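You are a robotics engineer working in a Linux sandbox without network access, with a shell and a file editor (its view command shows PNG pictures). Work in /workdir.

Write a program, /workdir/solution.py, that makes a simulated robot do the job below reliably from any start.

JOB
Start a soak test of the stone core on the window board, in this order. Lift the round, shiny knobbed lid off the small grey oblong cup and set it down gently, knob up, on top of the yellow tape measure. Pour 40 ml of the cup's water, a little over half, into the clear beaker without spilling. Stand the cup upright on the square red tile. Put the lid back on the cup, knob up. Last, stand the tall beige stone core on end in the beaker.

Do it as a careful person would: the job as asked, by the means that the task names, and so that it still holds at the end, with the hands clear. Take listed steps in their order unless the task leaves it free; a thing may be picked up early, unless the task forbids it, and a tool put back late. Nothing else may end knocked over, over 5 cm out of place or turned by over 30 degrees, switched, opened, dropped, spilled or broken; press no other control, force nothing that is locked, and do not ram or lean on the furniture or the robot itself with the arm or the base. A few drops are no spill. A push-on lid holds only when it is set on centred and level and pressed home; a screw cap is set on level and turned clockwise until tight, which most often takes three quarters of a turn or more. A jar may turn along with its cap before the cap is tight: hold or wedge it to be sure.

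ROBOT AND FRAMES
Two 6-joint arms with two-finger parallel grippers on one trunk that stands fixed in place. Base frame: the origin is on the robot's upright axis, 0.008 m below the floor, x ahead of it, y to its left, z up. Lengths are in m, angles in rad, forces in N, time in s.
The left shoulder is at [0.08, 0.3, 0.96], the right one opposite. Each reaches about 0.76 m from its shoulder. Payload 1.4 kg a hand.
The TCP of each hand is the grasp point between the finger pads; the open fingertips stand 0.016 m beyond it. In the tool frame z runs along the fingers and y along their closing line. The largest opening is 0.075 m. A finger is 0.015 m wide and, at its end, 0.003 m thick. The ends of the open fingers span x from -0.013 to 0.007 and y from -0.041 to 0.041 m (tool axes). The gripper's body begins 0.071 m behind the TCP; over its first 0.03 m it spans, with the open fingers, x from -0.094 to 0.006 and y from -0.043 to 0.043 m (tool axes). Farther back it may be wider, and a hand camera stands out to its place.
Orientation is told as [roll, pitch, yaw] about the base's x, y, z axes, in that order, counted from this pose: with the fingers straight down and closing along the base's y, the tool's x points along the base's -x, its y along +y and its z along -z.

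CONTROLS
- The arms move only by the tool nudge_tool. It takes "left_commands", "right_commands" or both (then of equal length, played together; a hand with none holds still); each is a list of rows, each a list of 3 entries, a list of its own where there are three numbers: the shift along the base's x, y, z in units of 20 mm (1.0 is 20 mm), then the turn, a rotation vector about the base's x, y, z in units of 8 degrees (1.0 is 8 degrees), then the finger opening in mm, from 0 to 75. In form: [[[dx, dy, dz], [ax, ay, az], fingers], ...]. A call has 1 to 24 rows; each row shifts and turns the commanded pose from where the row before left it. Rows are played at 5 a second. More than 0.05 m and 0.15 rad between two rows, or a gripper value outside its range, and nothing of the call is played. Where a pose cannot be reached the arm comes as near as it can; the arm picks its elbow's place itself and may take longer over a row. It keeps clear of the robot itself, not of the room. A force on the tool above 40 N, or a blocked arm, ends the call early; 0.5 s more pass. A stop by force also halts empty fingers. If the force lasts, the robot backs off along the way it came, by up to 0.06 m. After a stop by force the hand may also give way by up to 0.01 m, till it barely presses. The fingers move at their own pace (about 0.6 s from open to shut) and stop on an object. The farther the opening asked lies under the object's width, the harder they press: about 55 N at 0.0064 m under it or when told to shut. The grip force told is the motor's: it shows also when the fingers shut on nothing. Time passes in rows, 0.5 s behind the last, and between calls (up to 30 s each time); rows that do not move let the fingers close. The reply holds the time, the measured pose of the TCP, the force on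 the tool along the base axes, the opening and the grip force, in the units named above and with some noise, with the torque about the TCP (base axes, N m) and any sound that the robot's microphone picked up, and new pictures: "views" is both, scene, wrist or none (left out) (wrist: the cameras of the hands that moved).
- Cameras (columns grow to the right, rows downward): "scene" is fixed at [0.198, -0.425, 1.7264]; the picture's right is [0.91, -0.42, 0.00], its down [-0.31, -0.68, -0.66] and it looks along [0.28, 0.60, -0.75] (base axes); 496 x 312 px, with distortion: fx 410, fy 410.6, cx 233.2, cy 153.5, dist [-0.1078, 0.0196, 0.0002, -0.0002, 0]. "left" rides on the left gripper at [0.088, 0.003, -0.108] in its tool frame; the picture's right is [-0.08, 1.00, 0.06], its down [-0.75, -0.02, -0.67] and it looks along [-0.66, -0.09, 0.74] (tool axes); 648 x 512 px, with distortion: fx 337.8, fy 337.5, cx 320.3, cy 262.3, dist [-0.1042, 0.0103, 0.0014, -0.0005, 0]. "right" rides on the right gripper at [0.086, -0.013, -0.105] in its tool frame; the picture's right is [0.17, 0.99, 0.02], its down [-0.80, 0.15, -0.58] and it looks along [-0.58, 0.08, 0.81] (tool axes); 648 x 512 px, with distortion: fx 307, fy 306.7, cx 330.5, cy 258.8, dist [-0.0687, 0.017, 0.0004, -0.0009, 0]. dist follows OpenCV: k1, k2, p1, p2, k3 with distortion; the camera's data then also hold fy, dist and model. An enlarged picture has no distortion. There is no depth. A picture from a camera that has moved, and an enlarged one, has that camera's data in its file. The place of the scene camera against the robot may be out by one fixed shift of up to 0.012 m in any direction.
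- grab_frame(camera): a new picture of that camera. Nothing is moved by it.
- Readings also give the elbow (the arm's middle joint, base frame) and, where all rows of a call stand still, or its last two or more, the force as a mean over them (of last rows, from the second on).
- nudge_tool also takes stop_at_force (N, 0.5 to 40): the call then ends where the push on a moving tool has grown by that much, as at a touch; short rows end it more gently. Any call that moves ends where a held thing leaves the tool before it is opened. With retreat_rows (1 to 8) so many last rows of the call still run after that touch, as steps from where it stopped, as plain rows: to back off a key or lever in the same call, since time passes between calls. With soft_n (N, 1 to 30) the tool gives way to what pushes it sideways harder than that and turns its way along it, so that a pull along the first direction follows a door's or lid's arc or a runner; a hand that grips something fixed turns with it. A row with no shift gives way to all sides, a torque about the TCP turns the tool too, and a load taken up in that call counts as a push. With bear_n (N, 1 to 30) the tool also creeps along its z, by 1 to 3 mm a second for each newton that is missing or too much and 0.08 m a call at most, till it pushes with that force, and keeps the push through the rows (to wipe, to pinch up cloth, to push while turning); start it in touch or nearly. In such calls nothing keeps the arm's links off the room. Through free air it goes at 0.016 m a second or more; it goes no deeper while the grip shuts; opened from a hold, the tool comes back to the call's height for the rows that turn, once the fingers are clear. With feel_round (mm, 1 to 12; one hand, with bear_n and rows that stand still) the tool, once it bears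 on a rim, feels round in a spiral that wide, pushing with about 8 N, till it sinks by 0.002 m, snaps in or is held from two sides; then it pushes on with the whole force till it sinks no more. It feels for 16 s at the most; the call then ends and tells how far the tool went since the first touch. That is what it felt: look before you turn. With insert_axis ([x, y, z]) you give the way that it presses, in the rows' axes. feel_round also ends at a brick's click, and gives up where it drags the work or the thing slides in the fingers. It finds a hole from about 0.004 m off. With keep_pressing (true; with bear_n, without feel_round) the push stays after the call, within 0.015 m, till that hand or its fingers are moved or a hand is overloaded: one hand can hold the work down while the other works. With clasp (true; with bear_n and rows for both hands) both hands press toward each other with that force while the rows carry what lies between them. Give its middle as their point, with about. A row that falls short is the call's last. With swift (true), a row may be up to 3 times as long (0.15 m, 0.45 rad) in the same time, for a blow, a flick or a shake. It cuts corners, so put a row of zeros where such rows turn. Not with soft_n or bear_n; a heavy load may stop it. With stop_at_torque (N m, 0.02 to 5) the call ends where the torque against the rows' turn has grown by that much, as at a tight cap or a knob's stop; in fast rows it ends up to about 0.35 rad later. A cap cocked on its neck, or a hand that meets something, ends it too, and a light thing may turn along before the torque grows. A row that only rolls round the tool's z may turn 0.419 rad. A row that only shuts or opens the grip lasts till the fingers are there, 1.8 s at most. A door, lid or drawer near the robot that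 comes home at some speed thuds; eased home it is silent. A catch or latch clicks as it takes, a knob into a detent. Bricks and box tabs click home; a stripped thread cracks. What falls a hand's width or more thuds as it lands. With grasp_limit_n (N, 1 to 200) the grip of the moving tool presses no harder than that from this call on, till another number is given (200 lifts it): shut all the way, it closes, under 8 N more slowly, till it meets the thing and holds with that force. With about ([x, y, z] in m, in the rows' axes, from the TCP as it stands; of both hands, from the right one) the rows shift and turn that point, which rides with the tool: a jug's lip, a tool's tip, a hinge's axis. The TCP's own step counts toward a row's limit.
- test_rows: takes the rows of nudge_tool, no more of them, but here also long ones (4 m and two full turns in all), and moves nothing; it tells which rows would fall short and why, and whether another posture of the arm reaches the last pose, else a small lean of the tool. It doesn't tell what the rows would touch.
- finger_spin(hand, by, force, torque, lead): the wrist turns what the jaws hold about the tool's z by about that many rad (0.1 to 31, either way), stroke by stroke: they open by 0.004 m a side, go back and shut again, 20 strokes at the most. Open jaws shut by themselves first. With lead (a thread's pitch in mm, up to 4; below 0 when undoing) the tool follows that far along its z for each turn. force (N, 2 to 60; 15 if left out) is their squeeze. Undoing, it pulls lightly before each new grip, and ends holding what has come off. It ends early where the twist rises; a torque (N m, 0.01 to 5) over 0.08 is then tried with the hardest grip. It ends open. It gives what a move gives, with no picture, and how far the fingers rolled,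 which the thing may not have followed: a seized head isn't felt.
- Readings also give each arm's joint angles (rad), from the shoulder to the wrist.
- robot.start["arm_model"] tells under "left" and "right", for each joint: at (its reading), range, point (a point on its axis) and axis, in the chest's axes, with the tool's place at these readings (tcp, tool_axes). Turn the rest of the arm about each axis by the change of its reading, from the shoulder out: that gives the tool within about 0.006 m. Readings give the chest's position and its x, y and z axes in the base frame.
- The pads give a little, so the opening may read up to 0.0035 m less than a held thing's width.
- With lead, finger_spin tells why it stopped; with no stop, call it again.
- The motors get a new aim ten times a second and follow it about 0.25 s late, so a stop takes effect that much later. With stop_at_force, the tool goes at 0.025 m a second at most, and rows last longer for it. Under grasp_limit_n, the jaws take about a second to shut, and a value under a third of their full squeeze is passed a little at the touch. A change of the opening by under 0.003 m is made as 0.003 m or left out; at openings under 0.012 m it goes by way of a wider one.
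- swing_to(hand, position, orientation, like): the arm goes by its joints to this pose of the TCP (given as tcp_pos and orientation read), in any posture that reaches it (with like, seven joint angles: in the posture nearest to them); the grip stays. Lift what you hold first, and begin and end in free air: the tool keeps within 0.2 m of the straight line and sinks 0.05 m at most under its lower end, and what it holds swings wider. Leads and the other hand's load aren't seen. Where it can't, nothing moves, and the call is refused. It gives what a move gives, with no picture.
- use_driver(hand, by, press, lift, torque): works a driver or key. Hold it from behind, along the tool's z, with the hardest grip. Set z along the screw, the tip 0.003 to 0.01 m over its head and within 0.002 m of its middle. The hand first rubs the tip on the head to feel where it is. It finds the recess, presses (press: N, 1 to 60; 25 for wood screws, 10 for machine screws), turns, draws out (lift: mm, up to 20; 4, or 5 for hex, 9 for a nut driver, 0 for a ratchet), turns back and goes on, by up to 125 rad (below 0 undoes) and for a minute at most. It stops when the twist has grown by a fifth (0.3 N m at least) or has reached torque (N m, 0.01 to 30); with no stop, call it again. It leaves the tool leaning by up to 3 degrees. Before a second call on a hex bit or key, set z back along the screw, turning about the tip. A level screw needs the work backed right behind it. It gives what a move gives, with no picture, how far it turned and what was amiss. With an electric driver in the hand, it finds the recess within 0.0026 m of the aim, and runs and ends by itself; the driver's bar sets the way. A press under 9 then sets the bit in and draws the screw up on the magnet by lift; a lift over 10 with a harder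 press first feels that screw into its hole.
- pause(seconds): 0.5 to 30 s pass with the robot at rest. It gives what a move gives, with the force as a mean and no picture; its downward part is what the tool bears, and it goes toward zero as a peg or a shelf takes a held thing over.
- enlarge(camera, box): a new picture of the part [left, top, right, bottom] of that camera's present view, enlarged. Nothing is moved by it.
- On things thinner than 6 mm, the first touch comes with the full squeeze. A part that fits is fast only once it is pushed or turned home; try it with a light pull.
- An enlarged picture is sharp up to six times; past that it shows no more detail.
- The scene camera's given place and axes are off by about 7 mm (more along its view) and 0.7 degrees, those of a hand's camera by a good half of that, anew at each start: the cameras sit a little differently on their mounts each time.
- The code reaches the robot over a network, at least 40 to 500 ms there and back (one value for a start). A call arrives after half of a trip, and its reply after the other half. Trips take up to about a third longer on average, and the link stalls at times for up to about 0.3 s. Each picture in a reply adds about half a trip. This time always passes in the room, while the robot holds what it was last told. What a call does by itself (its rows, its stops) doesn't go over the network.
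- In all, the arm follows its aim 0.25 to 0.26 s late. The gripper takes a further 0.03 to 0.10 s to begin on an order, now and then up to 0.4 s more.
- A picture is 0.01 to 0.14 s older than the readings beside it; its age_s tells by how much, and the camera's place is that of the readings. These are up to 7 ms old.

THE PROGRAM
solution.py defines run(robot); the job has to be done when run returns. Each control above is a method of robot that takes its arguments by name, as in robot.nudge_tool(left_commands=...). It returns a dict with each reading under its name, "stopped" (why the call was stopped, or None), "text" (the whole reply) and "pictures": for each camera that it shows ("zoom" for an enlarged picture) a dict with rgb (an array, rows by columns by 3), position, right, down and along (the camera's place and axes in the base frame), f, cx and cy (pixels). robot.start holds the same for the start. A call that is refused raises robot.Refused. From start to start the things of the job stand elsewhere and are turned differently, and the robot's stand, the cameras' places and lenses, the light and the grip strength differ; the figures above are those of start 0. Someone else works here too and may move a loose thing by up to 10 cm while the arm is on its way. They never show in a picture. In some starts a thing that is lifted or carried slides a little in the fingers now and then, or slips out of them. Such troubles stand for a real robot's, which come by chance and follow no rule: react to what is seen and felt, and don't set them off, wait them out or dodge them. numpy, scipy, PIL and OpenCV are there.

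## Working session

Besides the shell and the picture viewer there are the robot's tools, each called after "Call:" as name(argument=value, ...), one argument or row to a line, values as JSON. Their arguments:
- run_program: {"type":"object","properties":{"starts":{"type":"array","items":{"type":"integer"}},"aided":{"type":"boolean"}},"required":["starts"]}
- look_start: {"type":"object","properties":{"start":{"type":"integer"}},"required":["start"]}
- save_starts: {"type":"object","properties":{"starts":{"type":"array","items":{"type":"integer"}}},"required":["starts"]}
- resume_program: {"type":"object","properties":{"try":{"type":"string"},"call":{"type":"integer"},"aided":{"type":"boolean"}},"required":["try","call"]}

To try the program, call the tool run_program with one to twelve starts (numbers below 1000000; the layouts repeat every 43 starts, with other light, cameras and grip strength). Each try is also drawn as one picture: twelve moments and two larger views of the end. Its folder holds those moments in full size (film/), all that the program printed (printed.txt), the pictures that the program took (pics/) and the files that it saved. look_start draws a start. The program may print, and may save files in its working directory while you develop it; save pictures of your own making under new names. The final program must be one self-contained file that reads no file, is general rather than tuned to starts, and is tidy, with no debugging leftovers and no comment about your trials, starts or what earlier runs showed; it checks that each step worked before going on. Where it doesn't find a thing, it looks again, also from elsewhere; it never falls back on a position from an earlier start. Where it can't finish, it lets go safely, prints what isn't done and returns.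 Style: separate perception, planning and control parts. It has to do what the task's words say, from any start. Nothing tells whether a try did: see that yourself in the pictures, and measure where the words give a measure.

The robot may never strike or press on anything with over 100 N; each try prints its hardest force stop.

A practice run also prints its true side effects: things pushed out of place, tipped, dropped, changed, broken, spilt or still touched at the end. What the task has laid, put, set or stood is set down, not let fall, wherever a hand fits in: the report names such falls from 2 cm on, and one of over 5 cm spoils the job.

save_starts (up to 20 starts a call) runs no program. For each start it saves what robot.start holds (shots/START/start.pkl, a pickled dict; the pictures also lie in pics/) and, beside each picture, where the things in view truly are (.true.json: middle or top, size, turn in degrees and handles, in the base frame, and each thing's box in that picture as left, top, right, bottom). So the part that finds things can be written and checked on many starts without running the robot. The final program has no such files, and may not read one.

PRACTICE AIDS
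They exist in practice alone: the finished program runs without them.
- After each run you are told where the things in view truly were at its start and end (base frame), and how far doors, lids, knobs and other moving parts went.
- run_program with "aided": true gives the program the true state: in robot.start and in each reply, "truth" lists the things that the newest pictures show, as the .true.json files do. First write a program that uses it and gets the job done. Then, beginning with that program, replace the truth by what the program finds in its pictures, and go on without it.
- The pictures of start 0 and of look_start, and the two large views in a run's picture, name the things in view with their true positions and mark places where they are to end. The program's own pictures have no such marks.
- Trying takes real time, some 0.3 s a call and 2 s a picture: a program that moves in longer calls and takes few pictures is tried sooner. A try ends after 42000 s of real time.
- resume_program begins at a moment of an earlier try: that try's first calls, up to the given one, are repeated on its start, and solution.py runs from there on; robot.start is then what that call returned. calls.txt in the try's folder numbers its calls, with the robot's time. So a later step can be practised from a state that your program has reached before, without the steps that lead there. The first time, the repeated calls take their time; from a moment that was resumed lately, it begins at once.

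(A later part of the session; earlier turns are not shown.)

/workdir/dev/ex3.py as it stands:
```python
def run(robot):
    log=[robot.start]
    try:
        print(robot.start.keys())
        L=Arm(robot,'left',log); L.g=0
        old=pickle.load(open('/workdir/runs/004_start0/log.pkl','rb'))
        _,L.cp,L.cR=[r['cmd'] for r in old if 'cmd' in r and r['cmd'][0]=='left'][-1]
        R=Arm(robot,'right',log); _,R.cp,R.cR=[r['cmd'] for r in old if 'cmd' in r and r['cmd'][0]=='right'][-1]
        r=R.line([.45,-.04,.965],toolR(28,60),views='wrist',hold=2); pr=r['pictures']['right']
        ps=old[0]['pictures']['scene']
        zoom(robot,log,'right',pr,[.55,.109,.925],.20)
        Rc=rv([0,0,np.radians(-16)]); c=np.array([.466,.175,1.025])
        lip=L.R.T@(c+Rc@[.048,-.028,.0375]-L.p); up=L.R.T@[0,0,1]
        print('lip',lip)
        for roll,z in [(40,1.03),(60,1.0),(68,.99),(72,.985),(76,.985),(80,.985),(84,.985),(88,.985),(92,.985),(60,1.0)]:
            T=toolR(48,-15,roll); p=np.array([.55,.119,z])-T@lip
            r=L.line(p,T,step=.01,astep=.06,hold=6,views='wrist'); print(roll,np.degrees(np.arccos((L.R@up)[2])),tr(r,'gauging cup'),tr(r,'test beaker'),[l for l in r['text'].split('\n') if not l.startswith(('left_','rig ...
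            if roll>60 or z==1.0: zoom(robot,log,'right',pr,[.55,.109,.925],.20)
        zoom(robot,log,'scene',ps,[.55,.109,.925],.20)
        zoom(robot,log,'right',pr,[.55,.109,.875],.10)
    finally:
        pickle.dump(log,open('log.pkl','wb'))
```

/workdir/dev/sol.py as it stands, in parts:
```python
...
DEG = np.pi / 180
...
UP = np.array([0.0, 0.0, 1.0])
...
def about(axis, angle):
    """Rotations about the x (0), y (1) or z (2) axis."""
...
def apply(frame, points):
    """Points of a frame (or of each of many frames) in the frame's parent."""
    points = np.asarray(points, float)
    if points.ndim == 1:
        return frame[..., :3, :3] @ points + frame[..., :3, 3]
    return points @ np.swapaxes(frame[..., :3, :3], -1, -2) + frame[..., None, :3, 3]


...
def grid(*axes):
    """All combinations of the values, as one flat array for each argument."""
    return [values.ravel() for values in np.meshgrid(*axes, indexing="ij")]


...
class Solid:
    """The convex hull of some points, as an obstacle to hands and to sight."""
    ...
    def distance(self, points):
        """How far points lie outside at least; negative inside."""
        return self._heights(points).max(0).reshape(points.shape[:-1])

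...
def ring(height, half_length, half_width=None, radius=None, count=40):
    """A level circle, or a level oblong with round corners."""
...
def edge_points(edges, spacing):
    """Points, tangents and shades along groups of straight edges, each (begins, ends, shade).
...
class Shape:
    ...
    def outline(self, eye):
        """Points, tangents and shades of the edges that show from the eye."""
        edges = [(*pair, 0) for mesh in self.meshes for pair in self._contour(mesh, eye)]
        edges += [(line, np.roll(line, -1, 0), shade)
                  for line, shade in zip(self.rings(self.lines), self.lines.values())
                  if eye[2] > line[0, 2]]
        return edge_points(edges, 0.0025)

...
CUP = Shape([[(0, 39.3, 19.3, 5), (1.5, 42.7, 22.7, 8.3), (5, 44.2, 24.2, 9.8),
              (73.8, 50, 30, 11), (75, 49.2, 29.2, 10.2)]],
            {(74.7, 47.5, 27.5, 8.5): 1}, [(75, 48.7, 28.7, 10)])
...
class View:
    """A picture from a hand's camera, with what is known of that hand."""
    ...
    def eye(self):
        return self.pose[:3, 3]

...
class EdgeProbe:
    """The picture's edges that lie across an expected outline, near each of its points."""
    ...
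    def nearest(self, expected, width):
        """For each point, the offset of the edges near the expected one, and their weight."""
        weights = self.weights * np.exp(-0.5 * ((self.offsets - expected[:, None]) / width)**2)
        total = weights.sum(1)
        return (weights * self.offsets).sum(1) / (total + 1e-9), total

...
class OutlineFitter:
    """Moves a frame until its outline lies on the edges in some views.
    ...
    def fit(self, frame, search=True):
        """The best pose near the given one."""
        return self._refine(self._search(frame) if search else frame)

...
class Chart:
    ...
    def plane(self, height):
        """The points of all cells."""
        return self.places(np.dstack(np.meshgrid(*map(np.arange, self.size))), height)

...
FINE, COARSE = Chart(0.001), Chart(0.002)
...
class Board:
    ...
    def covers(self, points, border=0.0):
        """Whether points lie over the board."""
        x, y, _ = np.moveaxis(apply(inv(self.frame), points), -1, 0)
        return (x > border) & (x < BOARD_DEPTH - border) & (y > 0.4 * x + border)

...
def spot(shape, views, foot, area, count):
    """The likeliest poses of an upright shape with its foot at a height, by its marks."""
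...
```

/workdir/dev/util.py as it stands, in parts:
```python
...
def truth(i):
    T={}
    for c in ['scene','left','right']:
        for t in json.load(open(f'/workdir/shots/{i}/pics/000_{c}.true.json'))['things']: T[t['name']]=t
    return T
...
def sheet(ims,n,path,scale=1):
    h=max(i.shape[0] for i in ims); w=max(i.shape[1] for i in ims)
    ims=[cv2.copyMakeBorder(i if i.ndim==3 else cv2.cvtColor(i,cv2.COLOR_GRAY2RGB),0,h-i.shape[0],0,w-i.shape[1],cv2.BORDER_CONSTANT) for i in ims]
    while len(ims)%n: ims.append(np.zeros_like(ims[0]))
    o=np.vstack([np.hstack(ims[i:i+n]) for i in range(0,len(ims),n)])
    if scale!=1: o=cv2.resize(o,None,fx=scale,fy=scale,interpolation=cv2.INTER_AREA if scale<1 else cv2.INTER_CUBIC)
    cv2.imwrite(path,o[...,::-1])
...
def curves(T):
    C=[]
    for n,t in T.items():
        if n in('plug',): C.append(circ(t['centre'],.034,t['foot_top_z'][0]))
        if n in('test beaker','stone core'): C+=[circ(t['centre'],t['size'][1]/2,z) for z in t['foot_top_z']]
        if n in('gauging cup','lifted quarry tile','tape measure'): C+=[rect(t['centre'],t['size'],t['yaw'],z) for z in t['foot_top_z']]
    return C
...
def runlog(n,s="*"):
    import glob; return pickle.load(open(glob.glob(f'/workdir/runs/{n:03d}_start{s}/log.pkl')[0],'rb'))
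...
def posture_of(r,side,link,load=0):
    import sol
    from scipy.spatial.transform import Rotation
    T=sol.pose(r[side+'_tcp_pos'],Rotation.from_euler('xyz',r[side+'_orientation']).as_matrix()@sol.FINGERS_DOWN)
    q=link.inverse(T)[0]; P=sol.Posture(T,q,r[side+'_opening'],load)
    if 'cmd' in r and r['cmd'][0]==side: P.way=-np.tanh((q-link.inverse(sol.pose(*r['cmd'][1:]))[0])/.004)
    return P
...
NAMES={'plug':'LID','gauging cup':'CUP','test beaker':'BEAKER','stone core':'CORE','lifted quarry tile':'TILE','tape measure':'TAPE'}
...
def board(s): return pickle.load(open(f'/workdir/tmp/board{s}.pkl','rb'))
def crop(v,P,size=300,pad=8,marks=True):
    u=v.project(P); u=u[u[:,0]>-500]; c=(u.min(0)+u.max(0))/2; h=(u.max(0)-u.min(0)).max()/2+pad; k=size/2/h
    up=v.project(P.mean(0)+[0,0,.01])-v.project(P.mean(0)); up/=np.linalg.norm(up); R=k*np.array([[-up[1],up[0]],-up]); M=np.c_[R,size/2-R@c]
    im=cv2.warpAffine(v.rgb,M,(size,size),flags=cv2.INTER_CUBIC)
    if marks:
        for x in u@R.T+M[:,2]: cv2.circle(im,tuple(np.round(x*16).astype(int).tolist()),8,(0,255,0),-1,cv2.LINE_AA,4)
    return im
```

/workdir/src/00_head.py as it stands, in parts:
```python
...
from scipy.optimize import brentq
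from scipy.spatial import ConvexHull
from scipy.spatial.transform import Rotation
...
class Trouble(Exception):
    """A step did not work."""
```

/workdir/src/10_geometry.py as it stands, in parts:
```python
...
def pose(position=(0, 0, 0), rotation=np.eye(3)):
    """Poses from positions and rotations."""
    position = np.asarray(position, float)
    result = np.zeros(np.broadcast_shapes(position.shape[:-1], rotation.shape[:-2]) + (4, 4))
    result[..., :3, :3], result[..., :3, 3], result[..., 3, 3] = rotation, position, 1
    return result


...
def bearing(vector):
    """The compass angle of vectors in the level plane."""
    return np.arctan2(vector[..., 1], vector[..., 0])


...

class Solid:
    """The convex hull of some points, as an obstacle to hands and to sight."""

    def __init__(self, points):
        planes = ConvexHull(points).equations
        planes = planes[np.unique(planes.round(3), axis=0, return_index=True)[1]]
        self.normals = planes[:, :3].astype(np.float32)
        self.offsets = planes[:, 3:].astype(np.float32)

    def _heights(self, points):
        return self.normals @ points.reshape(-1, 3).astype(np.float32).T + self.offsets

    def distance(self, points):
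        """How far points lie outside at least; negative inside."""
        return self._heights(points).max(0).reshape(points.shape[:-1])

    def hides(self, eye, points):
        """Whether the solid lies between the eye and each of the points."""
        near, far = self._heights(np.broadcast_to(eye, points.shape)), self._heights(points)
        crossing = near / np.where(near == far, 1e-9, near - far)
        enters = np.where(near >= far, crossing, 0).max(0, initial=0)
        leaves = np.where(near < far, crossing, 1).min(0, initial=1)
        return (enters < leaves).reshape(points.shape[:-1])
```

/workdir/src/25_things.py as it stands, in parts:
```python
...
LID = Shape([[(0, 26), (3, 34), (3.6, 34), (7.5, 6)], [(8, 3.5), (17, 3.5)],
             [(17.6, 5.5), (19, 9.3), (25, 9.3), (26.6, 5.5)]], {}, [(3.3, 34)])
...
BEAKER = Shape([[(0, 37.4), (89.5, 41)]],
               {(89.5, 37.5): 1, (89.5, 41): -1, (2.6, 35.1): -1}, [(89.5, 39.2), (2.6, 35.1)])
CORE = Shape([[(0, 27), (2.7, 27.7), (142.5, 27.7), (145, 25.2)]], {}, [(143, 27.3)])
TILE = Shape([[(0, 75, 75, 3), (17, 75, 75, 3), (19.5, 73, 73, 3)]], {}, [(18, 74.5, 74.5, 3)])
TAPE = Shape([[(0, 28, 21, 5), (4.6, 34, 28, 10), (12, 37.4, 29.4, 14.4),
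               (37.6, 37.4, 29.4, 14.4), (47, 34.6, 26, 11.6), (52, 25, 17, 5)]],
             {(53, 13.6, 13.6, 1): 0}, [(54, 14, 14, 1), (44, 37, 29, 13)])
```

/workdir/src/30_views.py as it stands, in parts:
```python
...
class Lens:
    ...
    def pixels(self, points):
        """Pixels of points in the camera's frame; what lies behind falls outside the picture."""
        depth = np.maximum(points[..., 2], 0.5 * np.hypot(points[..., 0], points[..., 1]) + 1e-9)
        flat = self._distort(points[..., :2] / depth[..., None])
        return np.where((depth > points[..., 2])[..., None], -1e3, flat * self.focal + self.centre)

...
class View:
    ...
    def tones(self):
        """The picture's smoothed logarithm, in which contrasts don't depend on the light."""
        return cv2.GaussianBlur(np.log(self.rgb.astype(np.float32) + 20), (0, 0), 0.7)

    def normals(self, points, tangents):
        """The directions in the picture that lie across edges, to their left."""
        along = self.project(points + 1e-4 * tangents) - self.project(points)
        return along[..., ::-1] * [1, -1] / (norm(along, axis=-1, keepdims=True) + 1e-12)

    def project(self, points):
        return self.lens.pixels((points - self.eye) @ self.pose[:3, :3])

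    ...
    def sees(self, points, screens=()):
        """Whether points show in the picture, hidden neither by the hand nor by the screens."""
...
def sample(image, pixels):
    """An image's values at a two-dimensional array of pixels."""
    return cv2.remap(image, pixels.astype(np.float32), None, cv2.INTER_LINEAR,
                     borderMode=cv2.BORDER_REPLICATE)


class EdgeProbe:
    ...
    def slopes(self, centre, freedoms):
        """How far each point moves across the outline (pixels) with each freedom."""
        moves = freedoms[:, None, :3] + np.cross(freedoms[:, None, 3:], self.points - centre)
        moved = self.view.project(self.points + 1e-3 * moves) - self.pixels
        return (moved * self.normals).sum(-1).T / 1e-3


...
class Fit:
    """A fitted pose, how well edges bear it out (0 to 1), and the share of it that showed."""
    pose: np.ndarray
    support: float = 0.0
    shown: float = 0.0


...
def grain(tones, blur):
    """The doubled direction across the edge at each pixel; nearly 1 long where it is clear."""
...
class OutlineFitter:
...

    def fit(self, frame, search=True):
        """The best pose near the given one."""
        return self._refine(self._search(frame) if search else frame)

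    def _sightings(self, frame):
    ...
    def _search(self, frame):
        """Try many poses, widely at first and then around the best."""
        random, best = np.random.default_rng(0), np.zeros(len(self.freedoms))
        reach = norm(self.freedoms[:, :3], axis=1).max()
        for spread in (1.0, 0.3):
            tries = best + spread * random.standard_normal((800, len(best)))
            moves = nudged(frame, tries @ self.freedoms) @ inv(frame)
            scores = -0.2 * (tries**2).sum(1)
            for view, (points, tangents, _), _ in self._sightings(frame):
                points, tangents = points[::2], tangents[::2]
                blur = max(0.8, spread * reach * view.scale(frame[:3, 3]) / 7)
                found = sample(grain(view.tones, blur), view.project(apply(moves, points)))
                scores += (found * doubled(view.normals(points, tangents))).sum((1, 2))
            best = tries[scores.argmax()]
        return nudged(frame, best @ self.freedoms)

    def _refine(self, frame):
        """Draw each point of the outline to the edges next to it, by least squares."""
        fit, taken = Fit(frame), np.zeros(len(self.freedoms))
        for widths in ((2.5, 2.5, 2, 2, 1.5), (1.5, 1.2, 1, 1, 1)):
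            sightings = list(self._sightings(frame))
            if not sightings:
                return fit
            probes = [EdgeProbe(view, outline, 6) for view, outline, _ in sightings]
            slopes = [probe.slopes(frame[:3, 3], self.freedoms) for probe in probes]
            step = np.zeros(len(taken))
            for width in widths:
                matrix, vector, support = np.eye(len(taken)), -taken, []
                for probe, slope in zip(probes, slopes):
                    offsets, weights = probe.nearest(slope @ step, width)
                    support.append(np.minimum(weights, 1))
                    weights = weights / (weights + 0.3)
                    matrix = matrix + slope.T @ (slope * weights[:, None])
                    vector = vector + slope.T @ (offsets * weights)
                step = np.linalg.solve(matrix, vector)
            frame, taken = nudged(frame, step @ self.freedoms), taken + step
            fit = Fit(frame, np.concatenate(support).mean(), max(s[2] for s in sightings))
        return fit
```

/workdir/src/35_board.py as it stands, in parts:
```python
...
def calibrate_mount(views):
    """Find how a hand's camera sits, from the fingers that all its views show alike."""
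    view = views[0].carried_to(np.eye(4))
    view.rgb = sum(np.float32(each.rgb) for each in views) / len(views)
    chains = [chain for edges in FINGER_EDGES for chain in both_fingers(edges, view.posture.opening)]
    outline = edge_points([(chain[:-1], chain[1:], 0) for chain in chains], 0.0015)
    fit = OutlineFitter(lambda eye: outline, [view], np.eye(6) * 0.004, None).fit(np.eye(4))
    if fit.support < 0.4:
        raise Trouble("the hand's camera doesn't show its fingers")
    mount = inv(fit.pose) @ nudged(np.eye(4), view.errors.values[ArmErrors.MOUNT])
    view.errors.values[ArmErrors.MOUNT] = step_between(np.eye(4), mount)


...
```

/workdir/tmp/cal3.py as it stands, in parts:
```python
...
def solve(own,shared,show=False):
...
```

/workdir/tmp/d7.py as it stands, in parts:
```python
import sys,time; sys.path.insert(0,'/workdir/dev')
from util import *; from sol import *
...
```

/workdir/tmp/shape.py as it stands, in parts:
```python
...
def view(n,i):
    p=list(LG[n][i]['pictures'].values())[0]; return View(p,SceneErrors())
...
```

View /workdir/tmp/a.png

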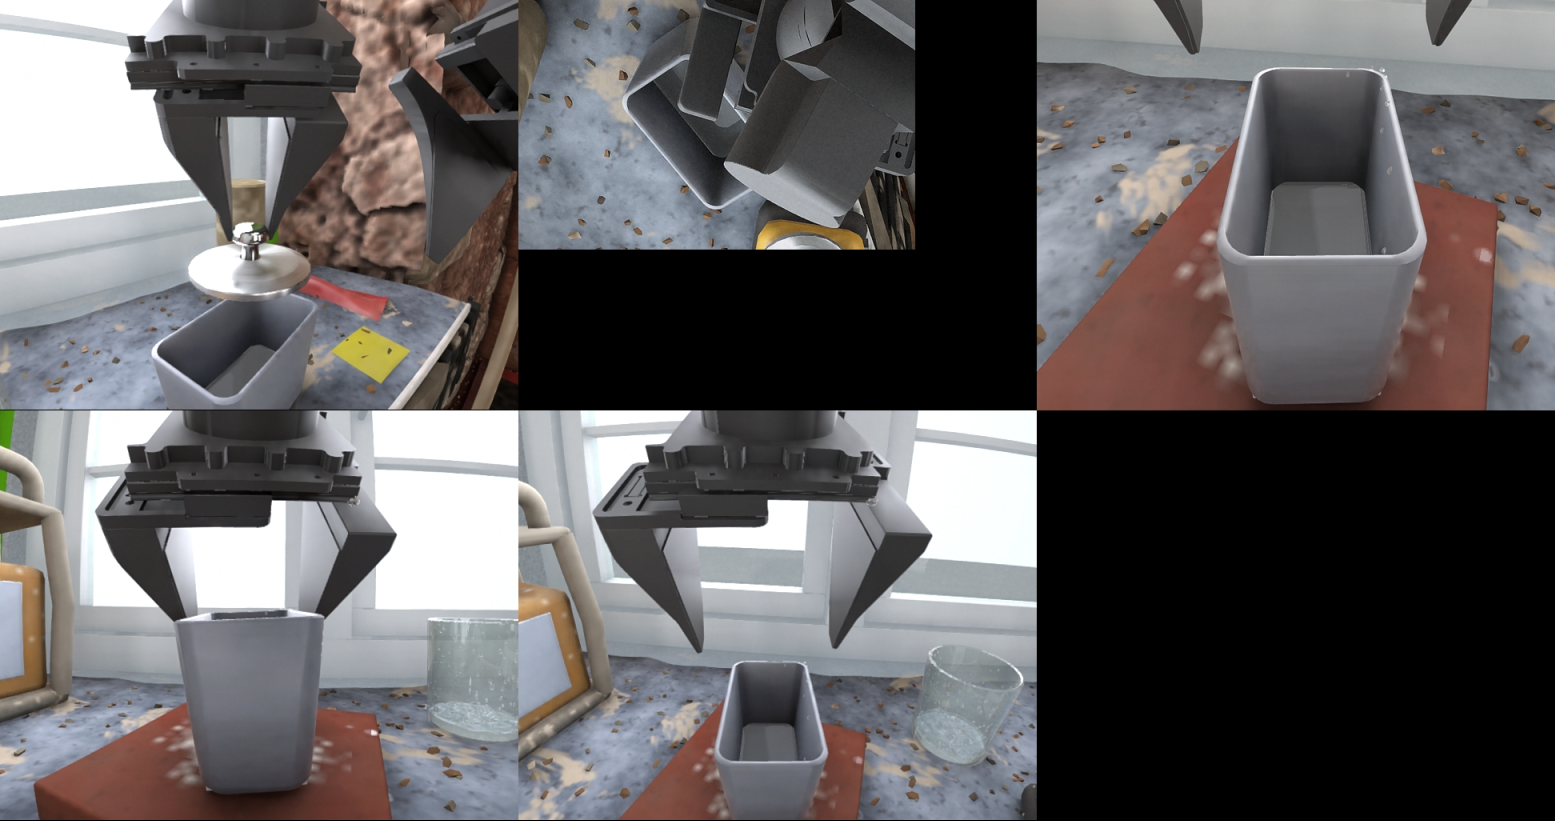

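```bash
cd /workdir && cat > tmp/d8.py <<'E'
import sys,time; sys.path.insert(0,'/workdir/dev')
from util import *; from sol import *
np.set_printoptions(precision=2,suppress=True,linewidth=200)
V,B=board(0); E=V[0].errors; F=pickle.load(open('tmp/found0.pkl','rb')); ims=[]
def hollow(z,count=40):
    g=(z-.075)*.084; return ring(z,.0475+g,.0275+g,.0085+g*.2,count=count)
for n,i,j,key in ((4,10,10,'left'),(6,14,14,'left'),(6,15,14,'zoom')):
    L=runlog(n); v=View(L[i]['pictures'][key],E,posture_of(L[j],'left',E.nominal))
    if n==4: P=F['CUP'][1]
    elif key=='left': P=spot(CUP,[v],B.height+.02,B.covers(COARSE.plane(0)),1)[0]
    f=OutlineFitter(CUP.outline,[v],np.diag([.003,.003,.003,.01,.01,.03])).fit(P,key=='left'); P=f.pose; print(f.support,f.shown,P[:3,3]*1000,B.height)
    rim=hollow(.075); opening=Solid(np.r_[rim-.01*UP,rim+.01*UP]); eye=apply(inv(P),v.eye); zs=np.arange(0,.045,.0005); sc=[]
    for z in zs:
        r=hollow(z); p,t,sh=edge_points([(r,np.roll(r,-1,0),-1)],.001); ok=opening.distance(p+(eye-p)*(.075-z)/(eye[2]-z))<-.002
        if ok.sum()<5: sc.append(0); continue
        pr=EdgeProbe(v,(apply(P,p[ok]),t[ok]@P[:3,:3].T,sh[ok]),3); sc.append(pr.nearest(np.zeros(ok.sum()),1)[1].sum()/(ok.sum()+10))
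    print(np.int32(np.array(sc)*100)); z=zs[np.argmax(sc)]; print('level',z)
    ims.append(crop(v,apply(P,np.r_[edge_points([(hollow(z),np.roll(hollow(z),-1,0),0)],.003)[0],CUP.outline(eye)[0]]),600))
sheet(ims,3,'tmp/a.png')
zz=np.arange(.003,.075,.0005)+.00025; X=np.vstack([np.c_[np.column_stack(grid(np.arange(-.0495,.05,.001),np.arange(-.0295,.03,.001))),np.full(6000,z)] for z in zz]); H=Solid(np.r_[hollow(.003),hollow(.075)]); X=X[np.concatenate([H.distance(c) for c in np.array_split(X,20)])<0]
print('vol by level',{z:round((X[:,2]<z/1000).sum()*.0005,1) for z in (6,8,10,12,16,18,20,22,24,26)})
for phi in (0,20,35,45,60,75,90):
    d=about(2,phi*DEG)[:,0]; print(phi,[round((X@(u:=np.cos(t)*UP-np.sin(t)*d)<(hollow(.075)@u).min()).sum()*.0005) for t in np.arange(45,85,3)*DEG])
print(np.arange(45,85,3))
E
python3 tmp/d8.py; cat runs/005_start0/printed.txt | head -30; cat dev/ex3.py
```

```text
0.6573156618027935 0.8028169014084507 [449.14 -58.51 870.62] 0.8697751083577573
[ 0  0  0  0  0  0  0  0  0  0  0  0  0  0  0  0  0  0  0  0  0  0  0  0  0  0  0  0  0  0  0  0  0  0  2  6 18 31 47 48 44 31 24 34 56 77 77 57 30 12  3  0  0  0  0  0  0  0  0  0  0  0  0  0  0  0
  0  0  0  0  0  0  0  0  0  0  0  0  0  0  0  0  0  0  0  0  0  0  0  0]
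level 0.023
0.8143581851770416 0.9027777777777778 [513.44 293.59 890.83] 0.8697751083577573
[ 2  3  4  6  7 10 13 16 18 19 20 21 23 24 25 27 29 28 29 31 33 35 40 46 55 64 69 71 75 79 79 70 55 41 31 24 19 15 12  9  6  4  3  2  1  0  0  0  0  0  0  0  0  0  0  0  0  0  0  0  0  0  0  0  0  0
  0  0  0  0  0  0  0  0  0  0  0  0  0  0  0  0  0  0  0  0  0  0  0  0]
level 0.015
0.7539088170811652 1.0 [513.4  293.44 891.03] 0.8697751083577573
[ 0  1  1  2  4  6 10 13 16 19 20 20 18 16 14 12 10  9 10 12 16 23 32 42 53 65 62 60 69 76 63 38 23 15  9  5  2  1  0  0  0  0  0  0  0  0  0  0  0  0  0  0  0  0  0  0  0  0  0  0  0  0  0  0  0  0
  0  0  0  0  0  0  0  0  0  0  0  0  0  0  0  0  0  0  0  0  0  0  0  0]
level 0.0145
vol by level {6: np.float64(10.8), 8: np.float64(18.1), 10: np.float64(25.4), 12: np.float64(32.7), 16: np.float64(47.4), 18: np.float64(55.2), 20: np.float64(63.0), 22: np.float64(70.8), 24: np.float64(78.6), 26: np.float64(86.5)}
0 [110, 98, 87, 76, 67, 58, 50, 42, 35, 28, 21, 14, 8, 2]
20 [94, 81, 70, 59, 50, 41, 33, 26, 19, 13, 8, 4, 1, 0]
35 [91, 78, 65, 54, 44, 35, 27, 20, 14, 9, 6, 3, 1, 0]
45 [96, 80, 67, 55, 44, 34, 26, 19, 14, 9, 5, 3, 1, 0]
60 [112, 95, 79, 64, 51, 39, 30, 22, 15, 10, 6, 3, 1, 0]
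75 [142, 126, 109, 92, 76, 61, 47, 35, 25, 16, 10, 5, 2, 0]
90 [183, 171, 157, 142, 126, 109, 94, 80, 66, 53, 40, 27, 16, 4]
[45 48 51 54 57 60 63 66 69 72 75 78 81 84]
dict_keys(['stopped', 'text', 'time_s', 'left_tcp_pos', 'left_orientation', 'left_wrist_force', 'left_moment', 'left_opening', 'left_grasp_force', 'left_joint angles', 'left_elbow', 'right_tcp_pos', 'right_orientation', 'right_wrist_force', 'right_moment', 'right_opening', 'right_grasp_force', 'right_joint angles', 'right_elbow', 'chest position', 'chest axes', '3.80 times; it has an f, cx and cy of its own', 'truth', 'pictures', 'arm_model'])
right t 53.0 p [ 0.4483 -0.0397  0.967 ] err mm [-1.7  0.3  2. ] deg [-0.09 -0.18 -0.41] F [-4.8, -1.7, -2.2] open 0.075
lip [-0.04291078 -0.03475883  0.02170612]
left t 57.5 p [0.5344 0.1794 1.0272] err mm [-7.2  2.  -9.5] deg [0.15 2.52 0.4 ] F [-4.2, 2.0, -2.9] open 0.0597
40 26.853340284998463 {'name': 'gauging cup', 'centre': [0.538, 0.188, 1.005], 'size': [0.1, 0.06, 0.075], 'yaw': 138.0, 'tilt': 26, 'foot_top_z': [0.954, 1.057]} {'name': 'test beaker', 'centre': [0.55, 0.109, 0.918], 'size': [0.082, 0.08, 0.09], 'yaw': 87.0, 'tilt': 0, 'foot_top_z': [0.873, 0.963]} ['time_s: 57.5', "left joints allow a turn about the tool's z of: [1.396, -2.793]"]
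left t 60.7 p [0.5497 0.1754 1.0188] err mm [-4.4  1.  -2.1] deg [-0.36  1.45  0.32] F [0.5, 0.6, 0.9] open 0.0597
60 40.36513955223869 {'name': 'gauging cup', 'centre': [0.558, 0.189, 1.001], 'size': [0.1, 0.06, 0.075], 'yaw': 127.0, 'tilt': 40, 'foot_top_z': [0.943, 1.059]} {'name': 'test beaker', 'centre': [0.55, 0.109, 0.918], 'size': [0.082, 0.08, 0.09], 'yaw': 87.0, 'tilt': 0, 'foot_top_z': [0.873, 0.963]} ['time_s: 60.7', "left joints allow a turn about the tool's z of: [1.047, -3.142]"]
left t 63.5 p [0.5548 0.1731 1.0142] err mm [-3.7  1.7 -2.3] deg [-0.24  1.76  0.15] F [-0.2, 0.6, 1.7] open 0.0597
68 45.38031760568962 {'name': 'gauging cup', 'centre': [0.564, 0.188, 0.998], 'size': [0.1, 0.06, 0.075], 'yaw': 123.0, 'tilt': 45, 'foot_top_z': [0.938, 1.059]} {'name': 'test beaker', 'centre': [0.55, 0.109, 0.918], 'size': [0.082, 0.08, 0.09], 'yaw': 87.0, 'tilt': 0, 'foot_top_z': [0.873, 0.963]} ['time_s: 63.5', "left joints allow a turn about the tool's z of: [0.873, -3.316]"]
left t 66.1 p [0.5565 0.1708 1.0111] err mm [-4.1  1.3 -3.1] deg [-0.18  1.56  0.35] F [-0.4, 1.2, 0.0] open 0.0597
72 48.085056890913144 {'name': 'gauging cup', 'centre': [0.567, 0.186, 0.996], 'size': [0.1, 0.06, 0.075], 'yaw': 121.0, 'tilt': 48, 'foot_top_z': [0.935, 1.058]} {'name': 'test beaker', 'centre': [0.55, 0.109, 0.918], 'size': [0.082, 0.08, 0.09], 'yaw': 87.0, 'tilt': 0, 'foot_top_z': [0.873, 0.963]} ['time_s: 66.1', "left joints allow a turn about the tool's z of: [0.698, -3.316]"]
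left t 68.7 p [0.5584 0.1692 1.0115] err mm [-4.1  1.7 -5.4] deg [-0.2   1.76  0.32] F [-2.5, 1.1, -1.6] open 0.0597
76 50.40787648501885 {'name': 'gauging cup', 'centre': [0.57, 0.185, 0.998], 'size': [0.1, 0.06, 0.075], 'yaw': 119.0, 'tilt': 51, 'foot_top_z': [0.935, 1.06]} {'name': 'test beaker', 'centre': [0.55, 0.109, 0.918], 'size': [0.082, 0.08, 0.09], 'yaw': 87.0, 'tilt': 0, 'foot_top_z': [0.873, 0.963]} ['time_s: 68.7', "left joints allow a turn about the tool's z of: [0.698, -3.316]"]
left t 71.2 p [0.56   0.1664 1.0134] err mm [-4.2  1.2 -6. ] deg [-0.26  1.71  0.36] F [-0.3, 0.2, 0.1] open 0.0597
80 52.84631426558141 {'name': 'gauging cup', 'centre': [0.572, 0.182, 1.0], 'size': [0.1, 0.06, 0.075], 'yaw': 117.0, 'tilt': 53, 'foot_top_z': [0.937, 1.063]} {'name': 'test beaker', 'centre': [0.55, 0.109, 0.918], 'size': [0.082, 0.08, 0.09], 'yaw': 87.0, 'tilt': 0, 'foot_top_z': [0.873, 0.963]} ['time_s: 71.2', "left joints allow a turn about the tool's z of: [0.698, -3.491]"]
left t 73.8 p [0.5611 0.1651 1.0134] err mm [-4.7  2.4 -8.5] deg [-0.25  2.14  0.48] F [-3.1, 1.5, -2.0] open 0.0597
84 54.91582891510992 {'name': 'gauging cup', 'centre': [0.574, 0.181, 1.001], 'size': [0.1, 0.06, 0.075], 'yaw': 115.0, 'tilt': 56, 'foot_top_z': [0.938, 1.065]} {'name': 'test beaker', 'centre': [0.55, 0.109, 0.918], 'size': [0.082, 0.08, 0.09], 'yaw': 87.0, 'tilt': 0, 'foot_top_z': [0.873, 0.963]} ['time_s: 73.8', "left joints allow a turn about the tool's z of: [0.524, -3.491]"]
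left t 76.4 p [0.5635 0.1615 1.0167] err mm [-3.8  1.5 -7.5] deg [-0.31  2.16  0.29] F [-4.2, 2.0, -2.8] open 0.0597
88 57.20564698668429 {'name': 'gauging cup', 'centre': [0.578, 0.178, 1.006], 'size': [0.1, 0.06, 0.075], 'yaw': 114.0, 'tilt': 58, 'foot_top_z': [0.941, 1.07]} {'name': 'test beaker', 'centre': [0.55, 0.109, 0.918], 'size': [0.082, 0.08, 0.09], 'yaw': 87.0, 'tilt': 0, 'foot_top_z': [0.873, 0.963]} ['time_s: 76.4', "left joints allow a turn about the tool's z of: [0.524, -3.491]"]
left t 79.0 p [0.5651 0.1595 1.0192] err mm [-3.5  2.3 -7.3] deg [-0.03  1.94  0.15] F [-2.8, 1.7, -2.8] open 0.0597
92 59.84374328522117 {'name': 'gauging cup', 'centre': [0.58, 0.176, 1.01], 'size': [0.1, 0.06, 0.075], 'yaw': 112.0, 'tilt': 61, 'foot_top_z': [0.945, 1.075]} {'name': 'test beaker', 'centre': [0.55, 0.109, 0.918], 'size': [0.082, 0.08, 0.09], 'yaw': 87.0, 'tilt': 0, 'foot_top_z': [0.873, 0.963]} ['time_s: 79.0', "left joints allow a turn about the tool's z of: [0.524, -3.665]"]
left t 83.2 p [0.5548 0.1726 1.0113] err mm [ 0.7 -1.8 -9.6] deg [ 0.8   0.99 -0.3 ] F [3.6, -1.6, -1.1] open 0.0595
60 41.52482312525225 {'name': 'gauging cup', 'centre': [0.562, 0.184, 0.994], 'size': [0.1, 0.06, 0.075], 'yaw': 126.0, 'tilt': 41, 'foot_top_z': [0.936, 1.052]} {'name': 'test beaker', 'centre': [0.55, 0.108, 0.918], 'size': [0.082, 0.08, 0.09], 'yaw': 87.0, 'tilt': 0, 'foot_top_z': [0.873, 0.963]} ['time_s: 83.2', "left joints allow a turn about the tool's z of: [1.047, -3.142]"]
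def run(robot):
    log=[robot.start]
    try:
        print(robot.start.keys())
        L=Arm(robot,'left',log); L.g=0
        old=pickle.load(open('/workdir/runs/004_start0/log.pkl','rb'))
        _,L.cp,L.cR=[r['cmd'] for r in old if 'cmd' in r and r['cmd'][0]=='left'][-1]
        R=Arm(robot,'right',log); _,R.cp,R.cR=[r['cmd'] for r in old if 'cmd' in r and r['cmd'][0]=='right'][-1]
        r=R.line([.45,-.04,.965],toolR(28,60),views='wrist',hold=2); pr=r['pictures']['right']
        ps=old[0]['pictures']['scene']
        zoom(robot,log,'right',pr,[.55,.109,.925],.20)
        Rc=rv([0,0,np.radians(-16)]); c=np.array([.466,.175,1.025])
        lip=L.R.T@(c+Rc@[.048,-.028,.0375]-L.p); up=L.R.T@[0,0,1]
        print('lip',lip)
        for roll,z in [(40,1.03),(60,1.0),(68,.99),(72,.985),(76,.985),(80,.985),(84,.985),(88,.985),(92,.985),(60,1.0)]:
            T=toolR(48,-15,roll); p=np.array([.55,.119,z])-T@lip
            r=L.line(p,T,step=.01,astep=.06,hold=6,views='wrist'); print(roll,np.degrees(np.arccos((L.R@up)[2])),tr(r,'gauging cup'),tr(r,'test beaker'),[l for l in r['text'].split('\n') if not l.startswith(('left_','right_','chest'))])
            if roll>60 or z==1.0: zoom(robot,log,'right',pr,[.55,.109,.925],.20)
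        zoom(robot,log,'scene',ps,[.55,.109,.925],.20)
        zoom(robot,log,'right',pr,[.55,.109,.875],.10)
    finally:
        pickle.dump(log,open('log.pkl','wb'))
```

View /workdir/tmp/a.png

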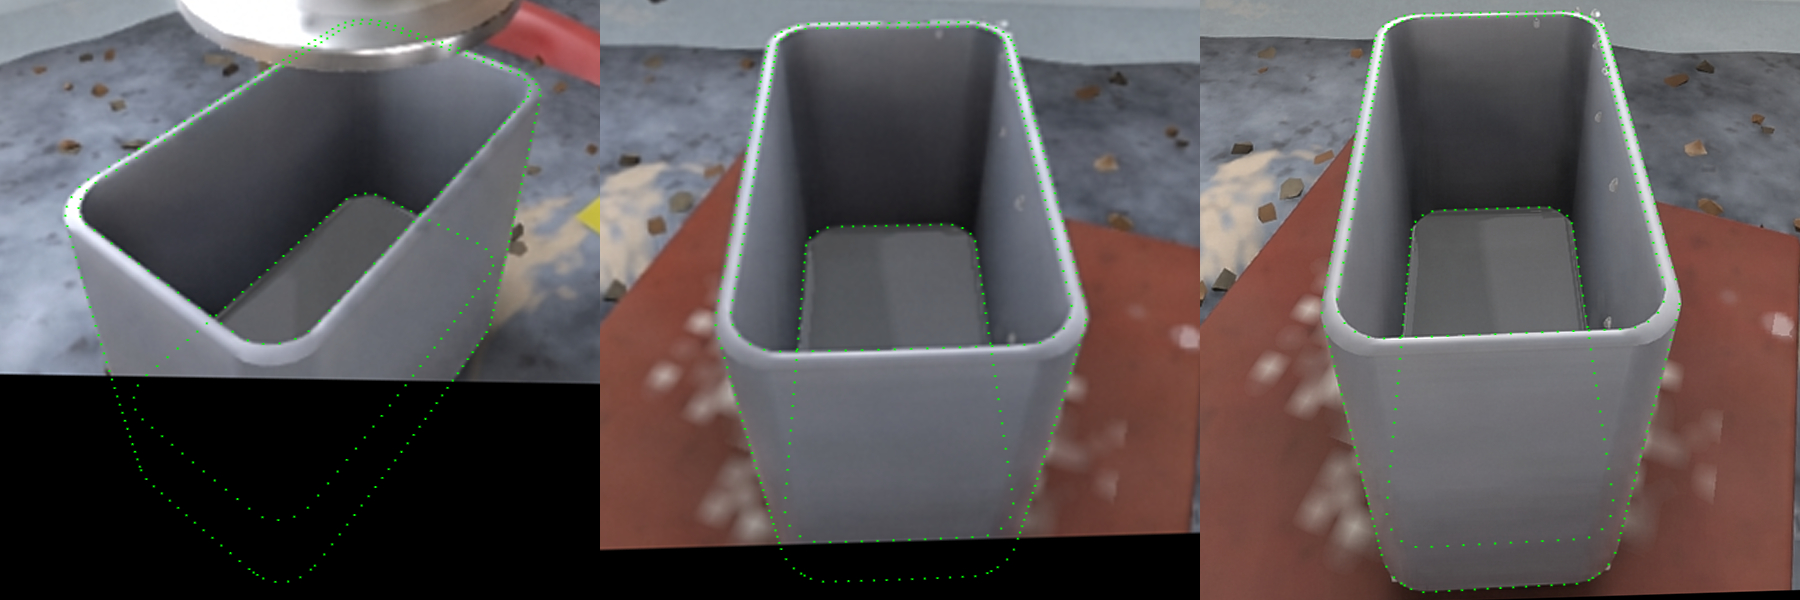

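```bash
cd /workdir
python3 - <<'E'
p='src/10_geometry.py'; s=open(p).read()
s=s.replace('''class Solid:''','''def skin(corners, spacing):
    """Points spread over the edges of the corners' convex hull."""
    ends = corners[ConvexHull(corners).simplices]
    points = np.linspace(ends, np.roll(ends, 1, 1), 12).reshape(-1, 3)
    return points[np.unique(np.round(points / spacing), axis=0, return_index=True)[1]]


class Solid:''')
s=s.replace('''        self.offsets = planes[:, 3:].astype(np.float32)
''','''        self.offsets = planes[:, 3:].astype(np.float32)
        self.bounds = points.min(0), points.max(0)
''')
s=s.replace('''    def distance(self, points):
        """How far points lie outside at least; negative inside."""
        return self._heights(points).max(0).reshape(points.shape[:-1])
''','''    def distance(self, points, far=0.04):
        """How far points lie outside at least, up to a limit; negative inside."""
        near = ((points > self.bounds[0] - far) & (points < self.bounds[1] + far)).all(-1)
        result = np.full(near.shape, far)
        result[near] = np.minimum(self._heights(points[near]).max(0), far)
        return result
''')
open(p,'w').write(s)

p='src/30_views.py'; s=open(p).read()
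s=s.replace('''    """A fitted pose, how well edges bear it out (0 to 1), and the share of it that showed."""
    pose: np.ndarray
    support: float = 0.0
    shown: float = 0.0
''','''    """A fitted pose, with three measures from 0 to 1.

    shown: the share of the outline in view. score: how clear and near the edges are along it.
    support: the share of it that has an edge, in the direction where that is least.
    """
    pose: np.ndarray
    shown: float = 0.0
    score: float = 0.0
    support: float = 0.0

    @classmethod
    def judged(cls, frame, shown, weights, normals):
        borne = normals[weights > 0.15]
        shares = np.linalg.solve(normals.T @ normals + 0.5 * np.eye(2), borne.T @ borne)
        return cls(frame, shown, np.minimum(weights, 1).mean(), np.linalg.eigvals(shares).real.min())
''')
s=s.replace('''                matrix, vector, support = np.eye(len(taken)), -taken, []''','''                matrix, vector, found = np.eye(len(taken)), -taken, []''')
s=s.replace('''support.append(np.minimum(weights, 1))''','''found.append(weights)''')
s=s.replace('''            fit = Fit(frame, np.concatenate(support).mean(), max(s[2] for s in sightings))''','''            fit = Fit.judged(frame, max(shown for _, _, shown in sightings), np.concatenate(found),
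                             np.vstack([probe.normals for probe in probes]))''')
s=s.replace('''    def fit(self, frame, search=True):
        """The best pose near the given one."""
        return self._refine(self._search(frame) if search else frame)
''','''    def fit(self, frame):
        """The best pose as far from the given one as the freedoms let it be."""
        return max(self.refine(frame), self.refine(self._search(frame)), key=lambda fit: fit.score)
''').replace("def _refine(","def refine(")
s=s.replace('''                found = sample(grain(view.tones, blur), view.project(apply(moves, points)))
''','''                pixels = np.clip(view.project(apply(moves, points)), 0, view.lens.size - 1)
                (left, top), (right, bottom) = np.int32([pixels.min((0, 1)), pixels.max((0, 1))])
                found = sample(grain(view.tones[top:bottom + 2, left:right + 2], blur),
                               pixels - [left, top])
''').replace("(800, len(best))","(400, len(best))")
open(p,'w').write(s)
p='src/35_board.py'; s=open(p).read()
s=s.replace("if fit.support < 0.4:","if fit.score < 0.4:")
open(p,'w').write(s)
E
cat >> src/25_things.py <<'E'


@dataclass(eq=False)
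class Thing:
    """A thing of the job. While it is missing, its pose is where it was last seen.

    It counts as seen where its outline has the least support. It is gripped across its width,
    with the force (N); its mass is in kg.
    """
    name: str
    shape: Shape
    least: float
    width: float = 0.0
    force: float = 0.0
    mass: float = 0.0
    pose: np.ndarray = field(default_factory=pose)
    missing: bool = True

    @property
    def foot(self):
        return self.pose[:3, 3]

    @property
    def top(self):
        return apply(self.pose, self.shape.height * UP)

    def solids(self, frame=None):
        """Its parts, where it stands or at another pose."""
        return [Solid(apply(self.pose if frame is None else frame, hull))
                for hull in self.shape.hulls]


class Hollow:
    """The inside of the cup, in the cup's frame."""

    FLOOR, RIM, SLOPE = 0.003, 0.075, 0.084
    # Water stops running while it still stands this high over the lip.
    MENISCUS = 0.002

    def __init__(self):
        self.rim = self.waterline(self.RIM)
        self.mouth = Solid(np.r_[self.rim - 0.01 * UP, self.rim + 0.01 * UP])

    def waterline(self, level):
        inward = (self.RIM - level) * self.SLOPE
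        return ring(level, 0.0475 - inward, 0.0275 - inward, 0.0085 - inward / 5)

    def volume(self, level, up=UP):
        """The volume under a level, which is counted along the direction that is up."""
        floor = self.waterline(self.FLOOR)
        begins, ends = np.r_[floor, floor], np.r_[self.rim, np.roll(floor, 1, 0)]
        first, second = begins @ up - level, ends @ up - level
        cut = first * second < 0
        shares = first[cut] / (first - second)[cut]
        wet = np.r_[floor[floor @ up < level], begins[cut] + shares[:, None] * (ends - begins)[cut]]
        return ConvexHull(wet, qhull_options="QJ").volume if cut.any() else 0.0

    def capacity(self, rotation):
        """What the cup keeps when it is tilted like this."""
        up = rotation[2]
        return self.volume(min((self.rim @ up).min() + self.MENISCUS, 0.9 * self.RIM * up[2]), up)

    def shows(self, eye, points):
        """Whether points in it show through its mouth."""
        rise = np.maximum(eye[..., 2:], self.RIM + 1e-3) - points[..., 2:]
        crossings = points + (eye - points) * (self.RIM - points[..., 2:]) / rise
        return self.mouth.distance(crossings) < -0.002


HOLLOW = Hollow()
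E
cat >> src/40_finding.py <<'E'


def gauge(view, cup):
    """How much water stands in the upright cup, by the highest clear waterline in a view."""
    freedoms = np.diag([0.001, 0.001, 0.001, 0.002, 0.002, 0.01])
    frame = OutlineFitter(cup.shape.outline, [view], freedoms).refine(cup.pose).pose
    levels, scores = np.arange(HOLLOW.FLOOR + 0.001, 0.6 * HOLLOW.RIM, 0.0002), []
    for level in levels:
        corners = HOLLOW.waterline(level)
        points, tangents, shades = edge_points([(corners, np.roll(corners, -1, 0), -1)], 0.001)
        seen = HOLLOW.shows(apply(inv(frame), view.eye), points) & view.sees(apply(frame, points))
        scores.append(0)
        if seen.sum() >= 15:
            outline = apply(frame, points[seen]), tangents[seen] @ frame[:3, :3].T, shades[seen]
            probe = EdgeProbe(view, outline, 4)
            telling = probe.slopes(cup.foot, np.eye(6)[[2]])[:, 0]**2
            scores[-1] = np.average(probe.nearest(np.zeros(seen.sum()), 1.2)[1], weights=telling)
    peaks = find_peaks(scores, height=max(0.2, 0.6 * max(scores)), prominence=0.05)[0]
    if not len(peaks):
        raise Trouble("the water in the cup doesn't show")
    return HOLLOW.volume(levels[peaks[-1]])


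class Scene:
    """The things on the board, kept up to date from every view."""

    STANDING = np.diag([0.005, 0.005, 0.0005, 0, 0, 0.08])[[0, 1, 2, 5]]

    def __init__(self, board):
        self.board = board
        self.tile = Thing("tile", TILE, 0.85)
        self.core = Thing("core", CORE, 0.7, width=0.056, force=60, mass=0.8)
        self.tape = Thing("tape measure", TAPE, 0.58)
        self.beaker = Thing("beaker", BEAKER, 0.48)
        self.lid = Thing("lid", LID, 0.64, width=0.019, force=20, mass=0.05)
        self.cup = Thing("cup", CUP, 0.55, width=0.06, force=25, mass=0.12)
        self.things = [self.tile, self.core, self.beaker, self.lid, self.tape, self.cup]

    def screens(self, *ignored):
        """What may hide a thing."""
        return [solid for thing in self.things
                if not (thing.missing or thing in ignored or thing is self.beaker)
                for solid in thing.solids()]

    def discover(self, views):
        """Find all things in views from all round, and the size of the tape measure."""
        for thing in self.things:
            self.find(thing, views)
        screens = self.screens(self.tape)
        fits = {shape: OutlineFitter(shape.outline, views, self.STANDING[[0, 1, 3]], screens)
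                .refine(self._grounded(self.tape))
                for shape in map(TAPE.scaled, np.arange(0.94, 1.13, 0.015))}
        self.tape.shape = max(fits, key=lambda shape: fits[shape].score)
        self.tape.pose = fits[self.tape.shape].pose

    def find(self, thing, views):
        """Look for a thing all over the board; tell whether it was found."""
        fitter = OutlineFitter(thing.shape.outline, views, self.STANDING, self.screens(thing))
        area = self.board.covers(COARSE.plane(self.board.height), 0.005)
        fits = [fitter.refine(frame) for foot in self._footings(thing)
                for frame in spot(thing.shape, views, foot, area, 3)]
        fits = [fit for fit in fits if fit.shown > 0.5 and fit.support > thing.least]
        if fits:
            thing.pose, thing.missing = max(fits, key=lambda fit: fit.score).pose, False
        return bool(fits)

    def check(self, thing, view):
        """Follow a thing in a view; tell whether it was seen."""
        if thing.missing:
            return self.find(thing, [view])
        fitter = OutlineFitter(thing.shape.outline, [view], self.STANDING, self.screens(thing))
        fit = fitter.fit(self._grounded(thing))
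        in_place = norm(fit.pose[:3, 3] - thing.foot) < 0.005
        if fit.shown > (0.3 if in_place else 0.5) and fit.support > thing.least - 0.12 * in_place:
            thing.pose = fit.pose
            return True
        thing.missing = fit.shown > 0.5
        return thing.missing and self.find(thing, [view])

    def _footings(self, thing):
        """The heights at which a thing may stand."""
        tile, cup = TILE.height, CUP.height
        rises = {self.lid: [cup, self.tape.shape.height, tile + cup, 0, tile],
                 self.cup: [0, tile], self.core: [0, BEAKER_FLOOR]}
        return self.board.height + np.array(rises.get(thing, [0]))

    def _grounded(self, thing):
        """A thing's pose, set upright on the nearest footing."""
        footings = self._footings(thing)
        foot = footings[abs(footings - thing.foot[2]).argmin()]
        return pose([*thing.foot[:2], foot], about(2, bearing(thing.pose[:3, 0])))
E
sed -i 's/^from scipy.spatial import ConvexHull/from scipy.signal import find_peaks\nfrom scipy.spatial import ConvexHull/' src/00_head.py
python3 - <<'E'
p='src/25_things.py'; s=open(p).read()
s=s.replace('''[(54, 14, 14, 1), (44, 37, 29, 13)])
''','''[(54, 14, 14, 1), (44, 37, 29, 13)], 1.03)
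BEAKER_FLOOR = 0.003
''')
open(p,'w').write(s)
E
python3 dev/build.py dev/ex6.py
cat > tmp/d9.py <<'E'
import sys,time; sys.path.insert(0,'/workdir/dev')
from util import *; from sol import *
cv2.setNumThreads(1); np.set_printoptions(precision=3,suppress=True,linewidth=200)
for s in map(int,sys.argv[1:]):
    V,B=board(s); t=time.process_time(); S=Scene(B); S.discover(V); t1=time.process_time(); T=truth(s)
    print(s,'%.1fs'%(t1-t),[x.name for x in S.things if x.missing],'tape h %.1f true %.0f'%(S.tape.shape.height*1000,T['tape measure']['size'][2]*1000),end=' ')
    pickle.dump(S,open(f'tmp/scene{s}.pkl','wb'))
    for v in V: print(''.join('+' if S.check(x,v) else '?' if x.missing else '.' for x in S.things),end=' ')
    print('%.2fs'%((time.process_time()-t1)/8),*[(n[:5],apply(inv(B.frame),t['centre'])[:2]) for n,t in T.items() if n not in NAMES and 'laser' not in n])
print(T['plug'],T['gauging cup'],T['stone core'])
E
OMP_NUM_THREADS=1 python3 tmp/d9.py 0 2 6 11 13 19 23 27 29 31
```

```text
0 4.5s [] tape h 52.0 true 52 ++++++ ++++++ +..... +.+.+. ++++++ .++.++ +.++++ .+.+.+ 0.13s ('yello', array([0.037, 0.159])) ('scrap', array([0.135, 0.106])) ('tape ', array([0.002, 0.438]))
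2 4.5s [] tape h 52.8 true 52 ++++++ ++++++ +.+... ++++++ ++++++ .+++++ +.+.++ .+.+++ 0.14s ('yello', array([0.042, 0.166])) ('scrap', array([0.14 , 0.114]))
6 4.3s ['core'] tape h 54.3 true 53 +?++++ +?++++ +?+... +?+.+. ++++++ .+++++ +.+.+. .+.+.+ 0.17s ('yello', array([0.035, 0.15 ])) ('scrap', array([0.131, 0.094])) ('tape ', array([0.06, 0.38]))
11 4.3s [] tape h 54.3 true 54 ++.+++ +.++++ +..... +.+.+. ++++++ ++++++ +.+.+. ...+.+ 0.12s ('yello', array([0.054, 0.156])) ('tape ', array([0.109, 0.437])) ('scrap', array([0.151, 0.102]))
13 4.3s [] tape h 52.8 true 52 ++++++ ++++++ +.+... ++++++ ++++++ .+++++ +.+++. .+.+++ 0.13s ('tape ', array([0.038, 0.405])) ('yello', array([0.043, 0.16 ])) ('scrap', array([0.142, 0.106]))
19 4.1s [] tape h 52.8 true 53 ++++++ ++++++ +..... +.+.+. ++++++ .+++++ +..+++ .+++++ 0.13s ('scrap', array([0.164, 0.122])) ('yello', array([0.064, 0.17 ])) ('offcu', array([0.148, 1.04 ]))
23 4.3s [] tape h 53.6 true 54 ++++++ ++++++ +.+... +.+.+. ++++++ .+++++ +.+.+. .+.+.+ 0.13s ('yello', array([0.047, 0.148])) ('scrap', array([0.144, 0.092]))
27 4.2s [] tape h 55.9 true 55 ++++++ ++++++ +..... +.++.. ++++++ ..++++ +++.+. .+.+++ 0.12s ('scrap', array([0.148, 0.107])) ('yello', array([0.05 , 0.161])) ('tape ', array([0.073, 0.356])) ('offcu', array([0.099, 1.035]))
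29 4.3s [] tape h 55.1 true 54 ++++++ +++.++ +..... +++.+. ++++++ ++++++ +.+... ...+.+ 0.12s ('yello', array([0.049, 0.16 ])) ('scrap', array([0.147, 0.106])) ('tape ', array([0.018, 0.327]))
31 4.3s [] tape h 53.6 true 54 +.++++ ++++++ +..... +.+.+. ++++++ .++.++ +++..+ .+.+++ 0.12s ('yello', array([0.048, 0.161])) ('scrap', array([0.146, 0.106]))
{'name': 'plug', 'centre': [0.472, -0.059, 0.951], 'size': [0.068, 0.068, 0.027], 'yaw': -176.0, 'tilt': 0, 'foot_top_z': [0.938, 0.965], 'handles': [[0.472, -0.059, 0.96]], 'box': [441, 461, 528, 516]} {'name': 'gauging cup', 'centre': [0.472, -0.059, 0.9], 'size': [0.1, 0.06, 0.075], 'yaw': -176.0, 'tilt': 0, 'foot_top_z': [0.863, 0.938], 'box': [421, 366, 545, 485]} {'name': 'stone core', 'centre': [0.424, -0.174, 0.935], 'size': [0.056, 0.056, 0.145], 'yaw': -84.0, 'tilt': 0, 'foot_top_z': [0.863, 1.008], 'box': [330, 333, 435, 515]}
```

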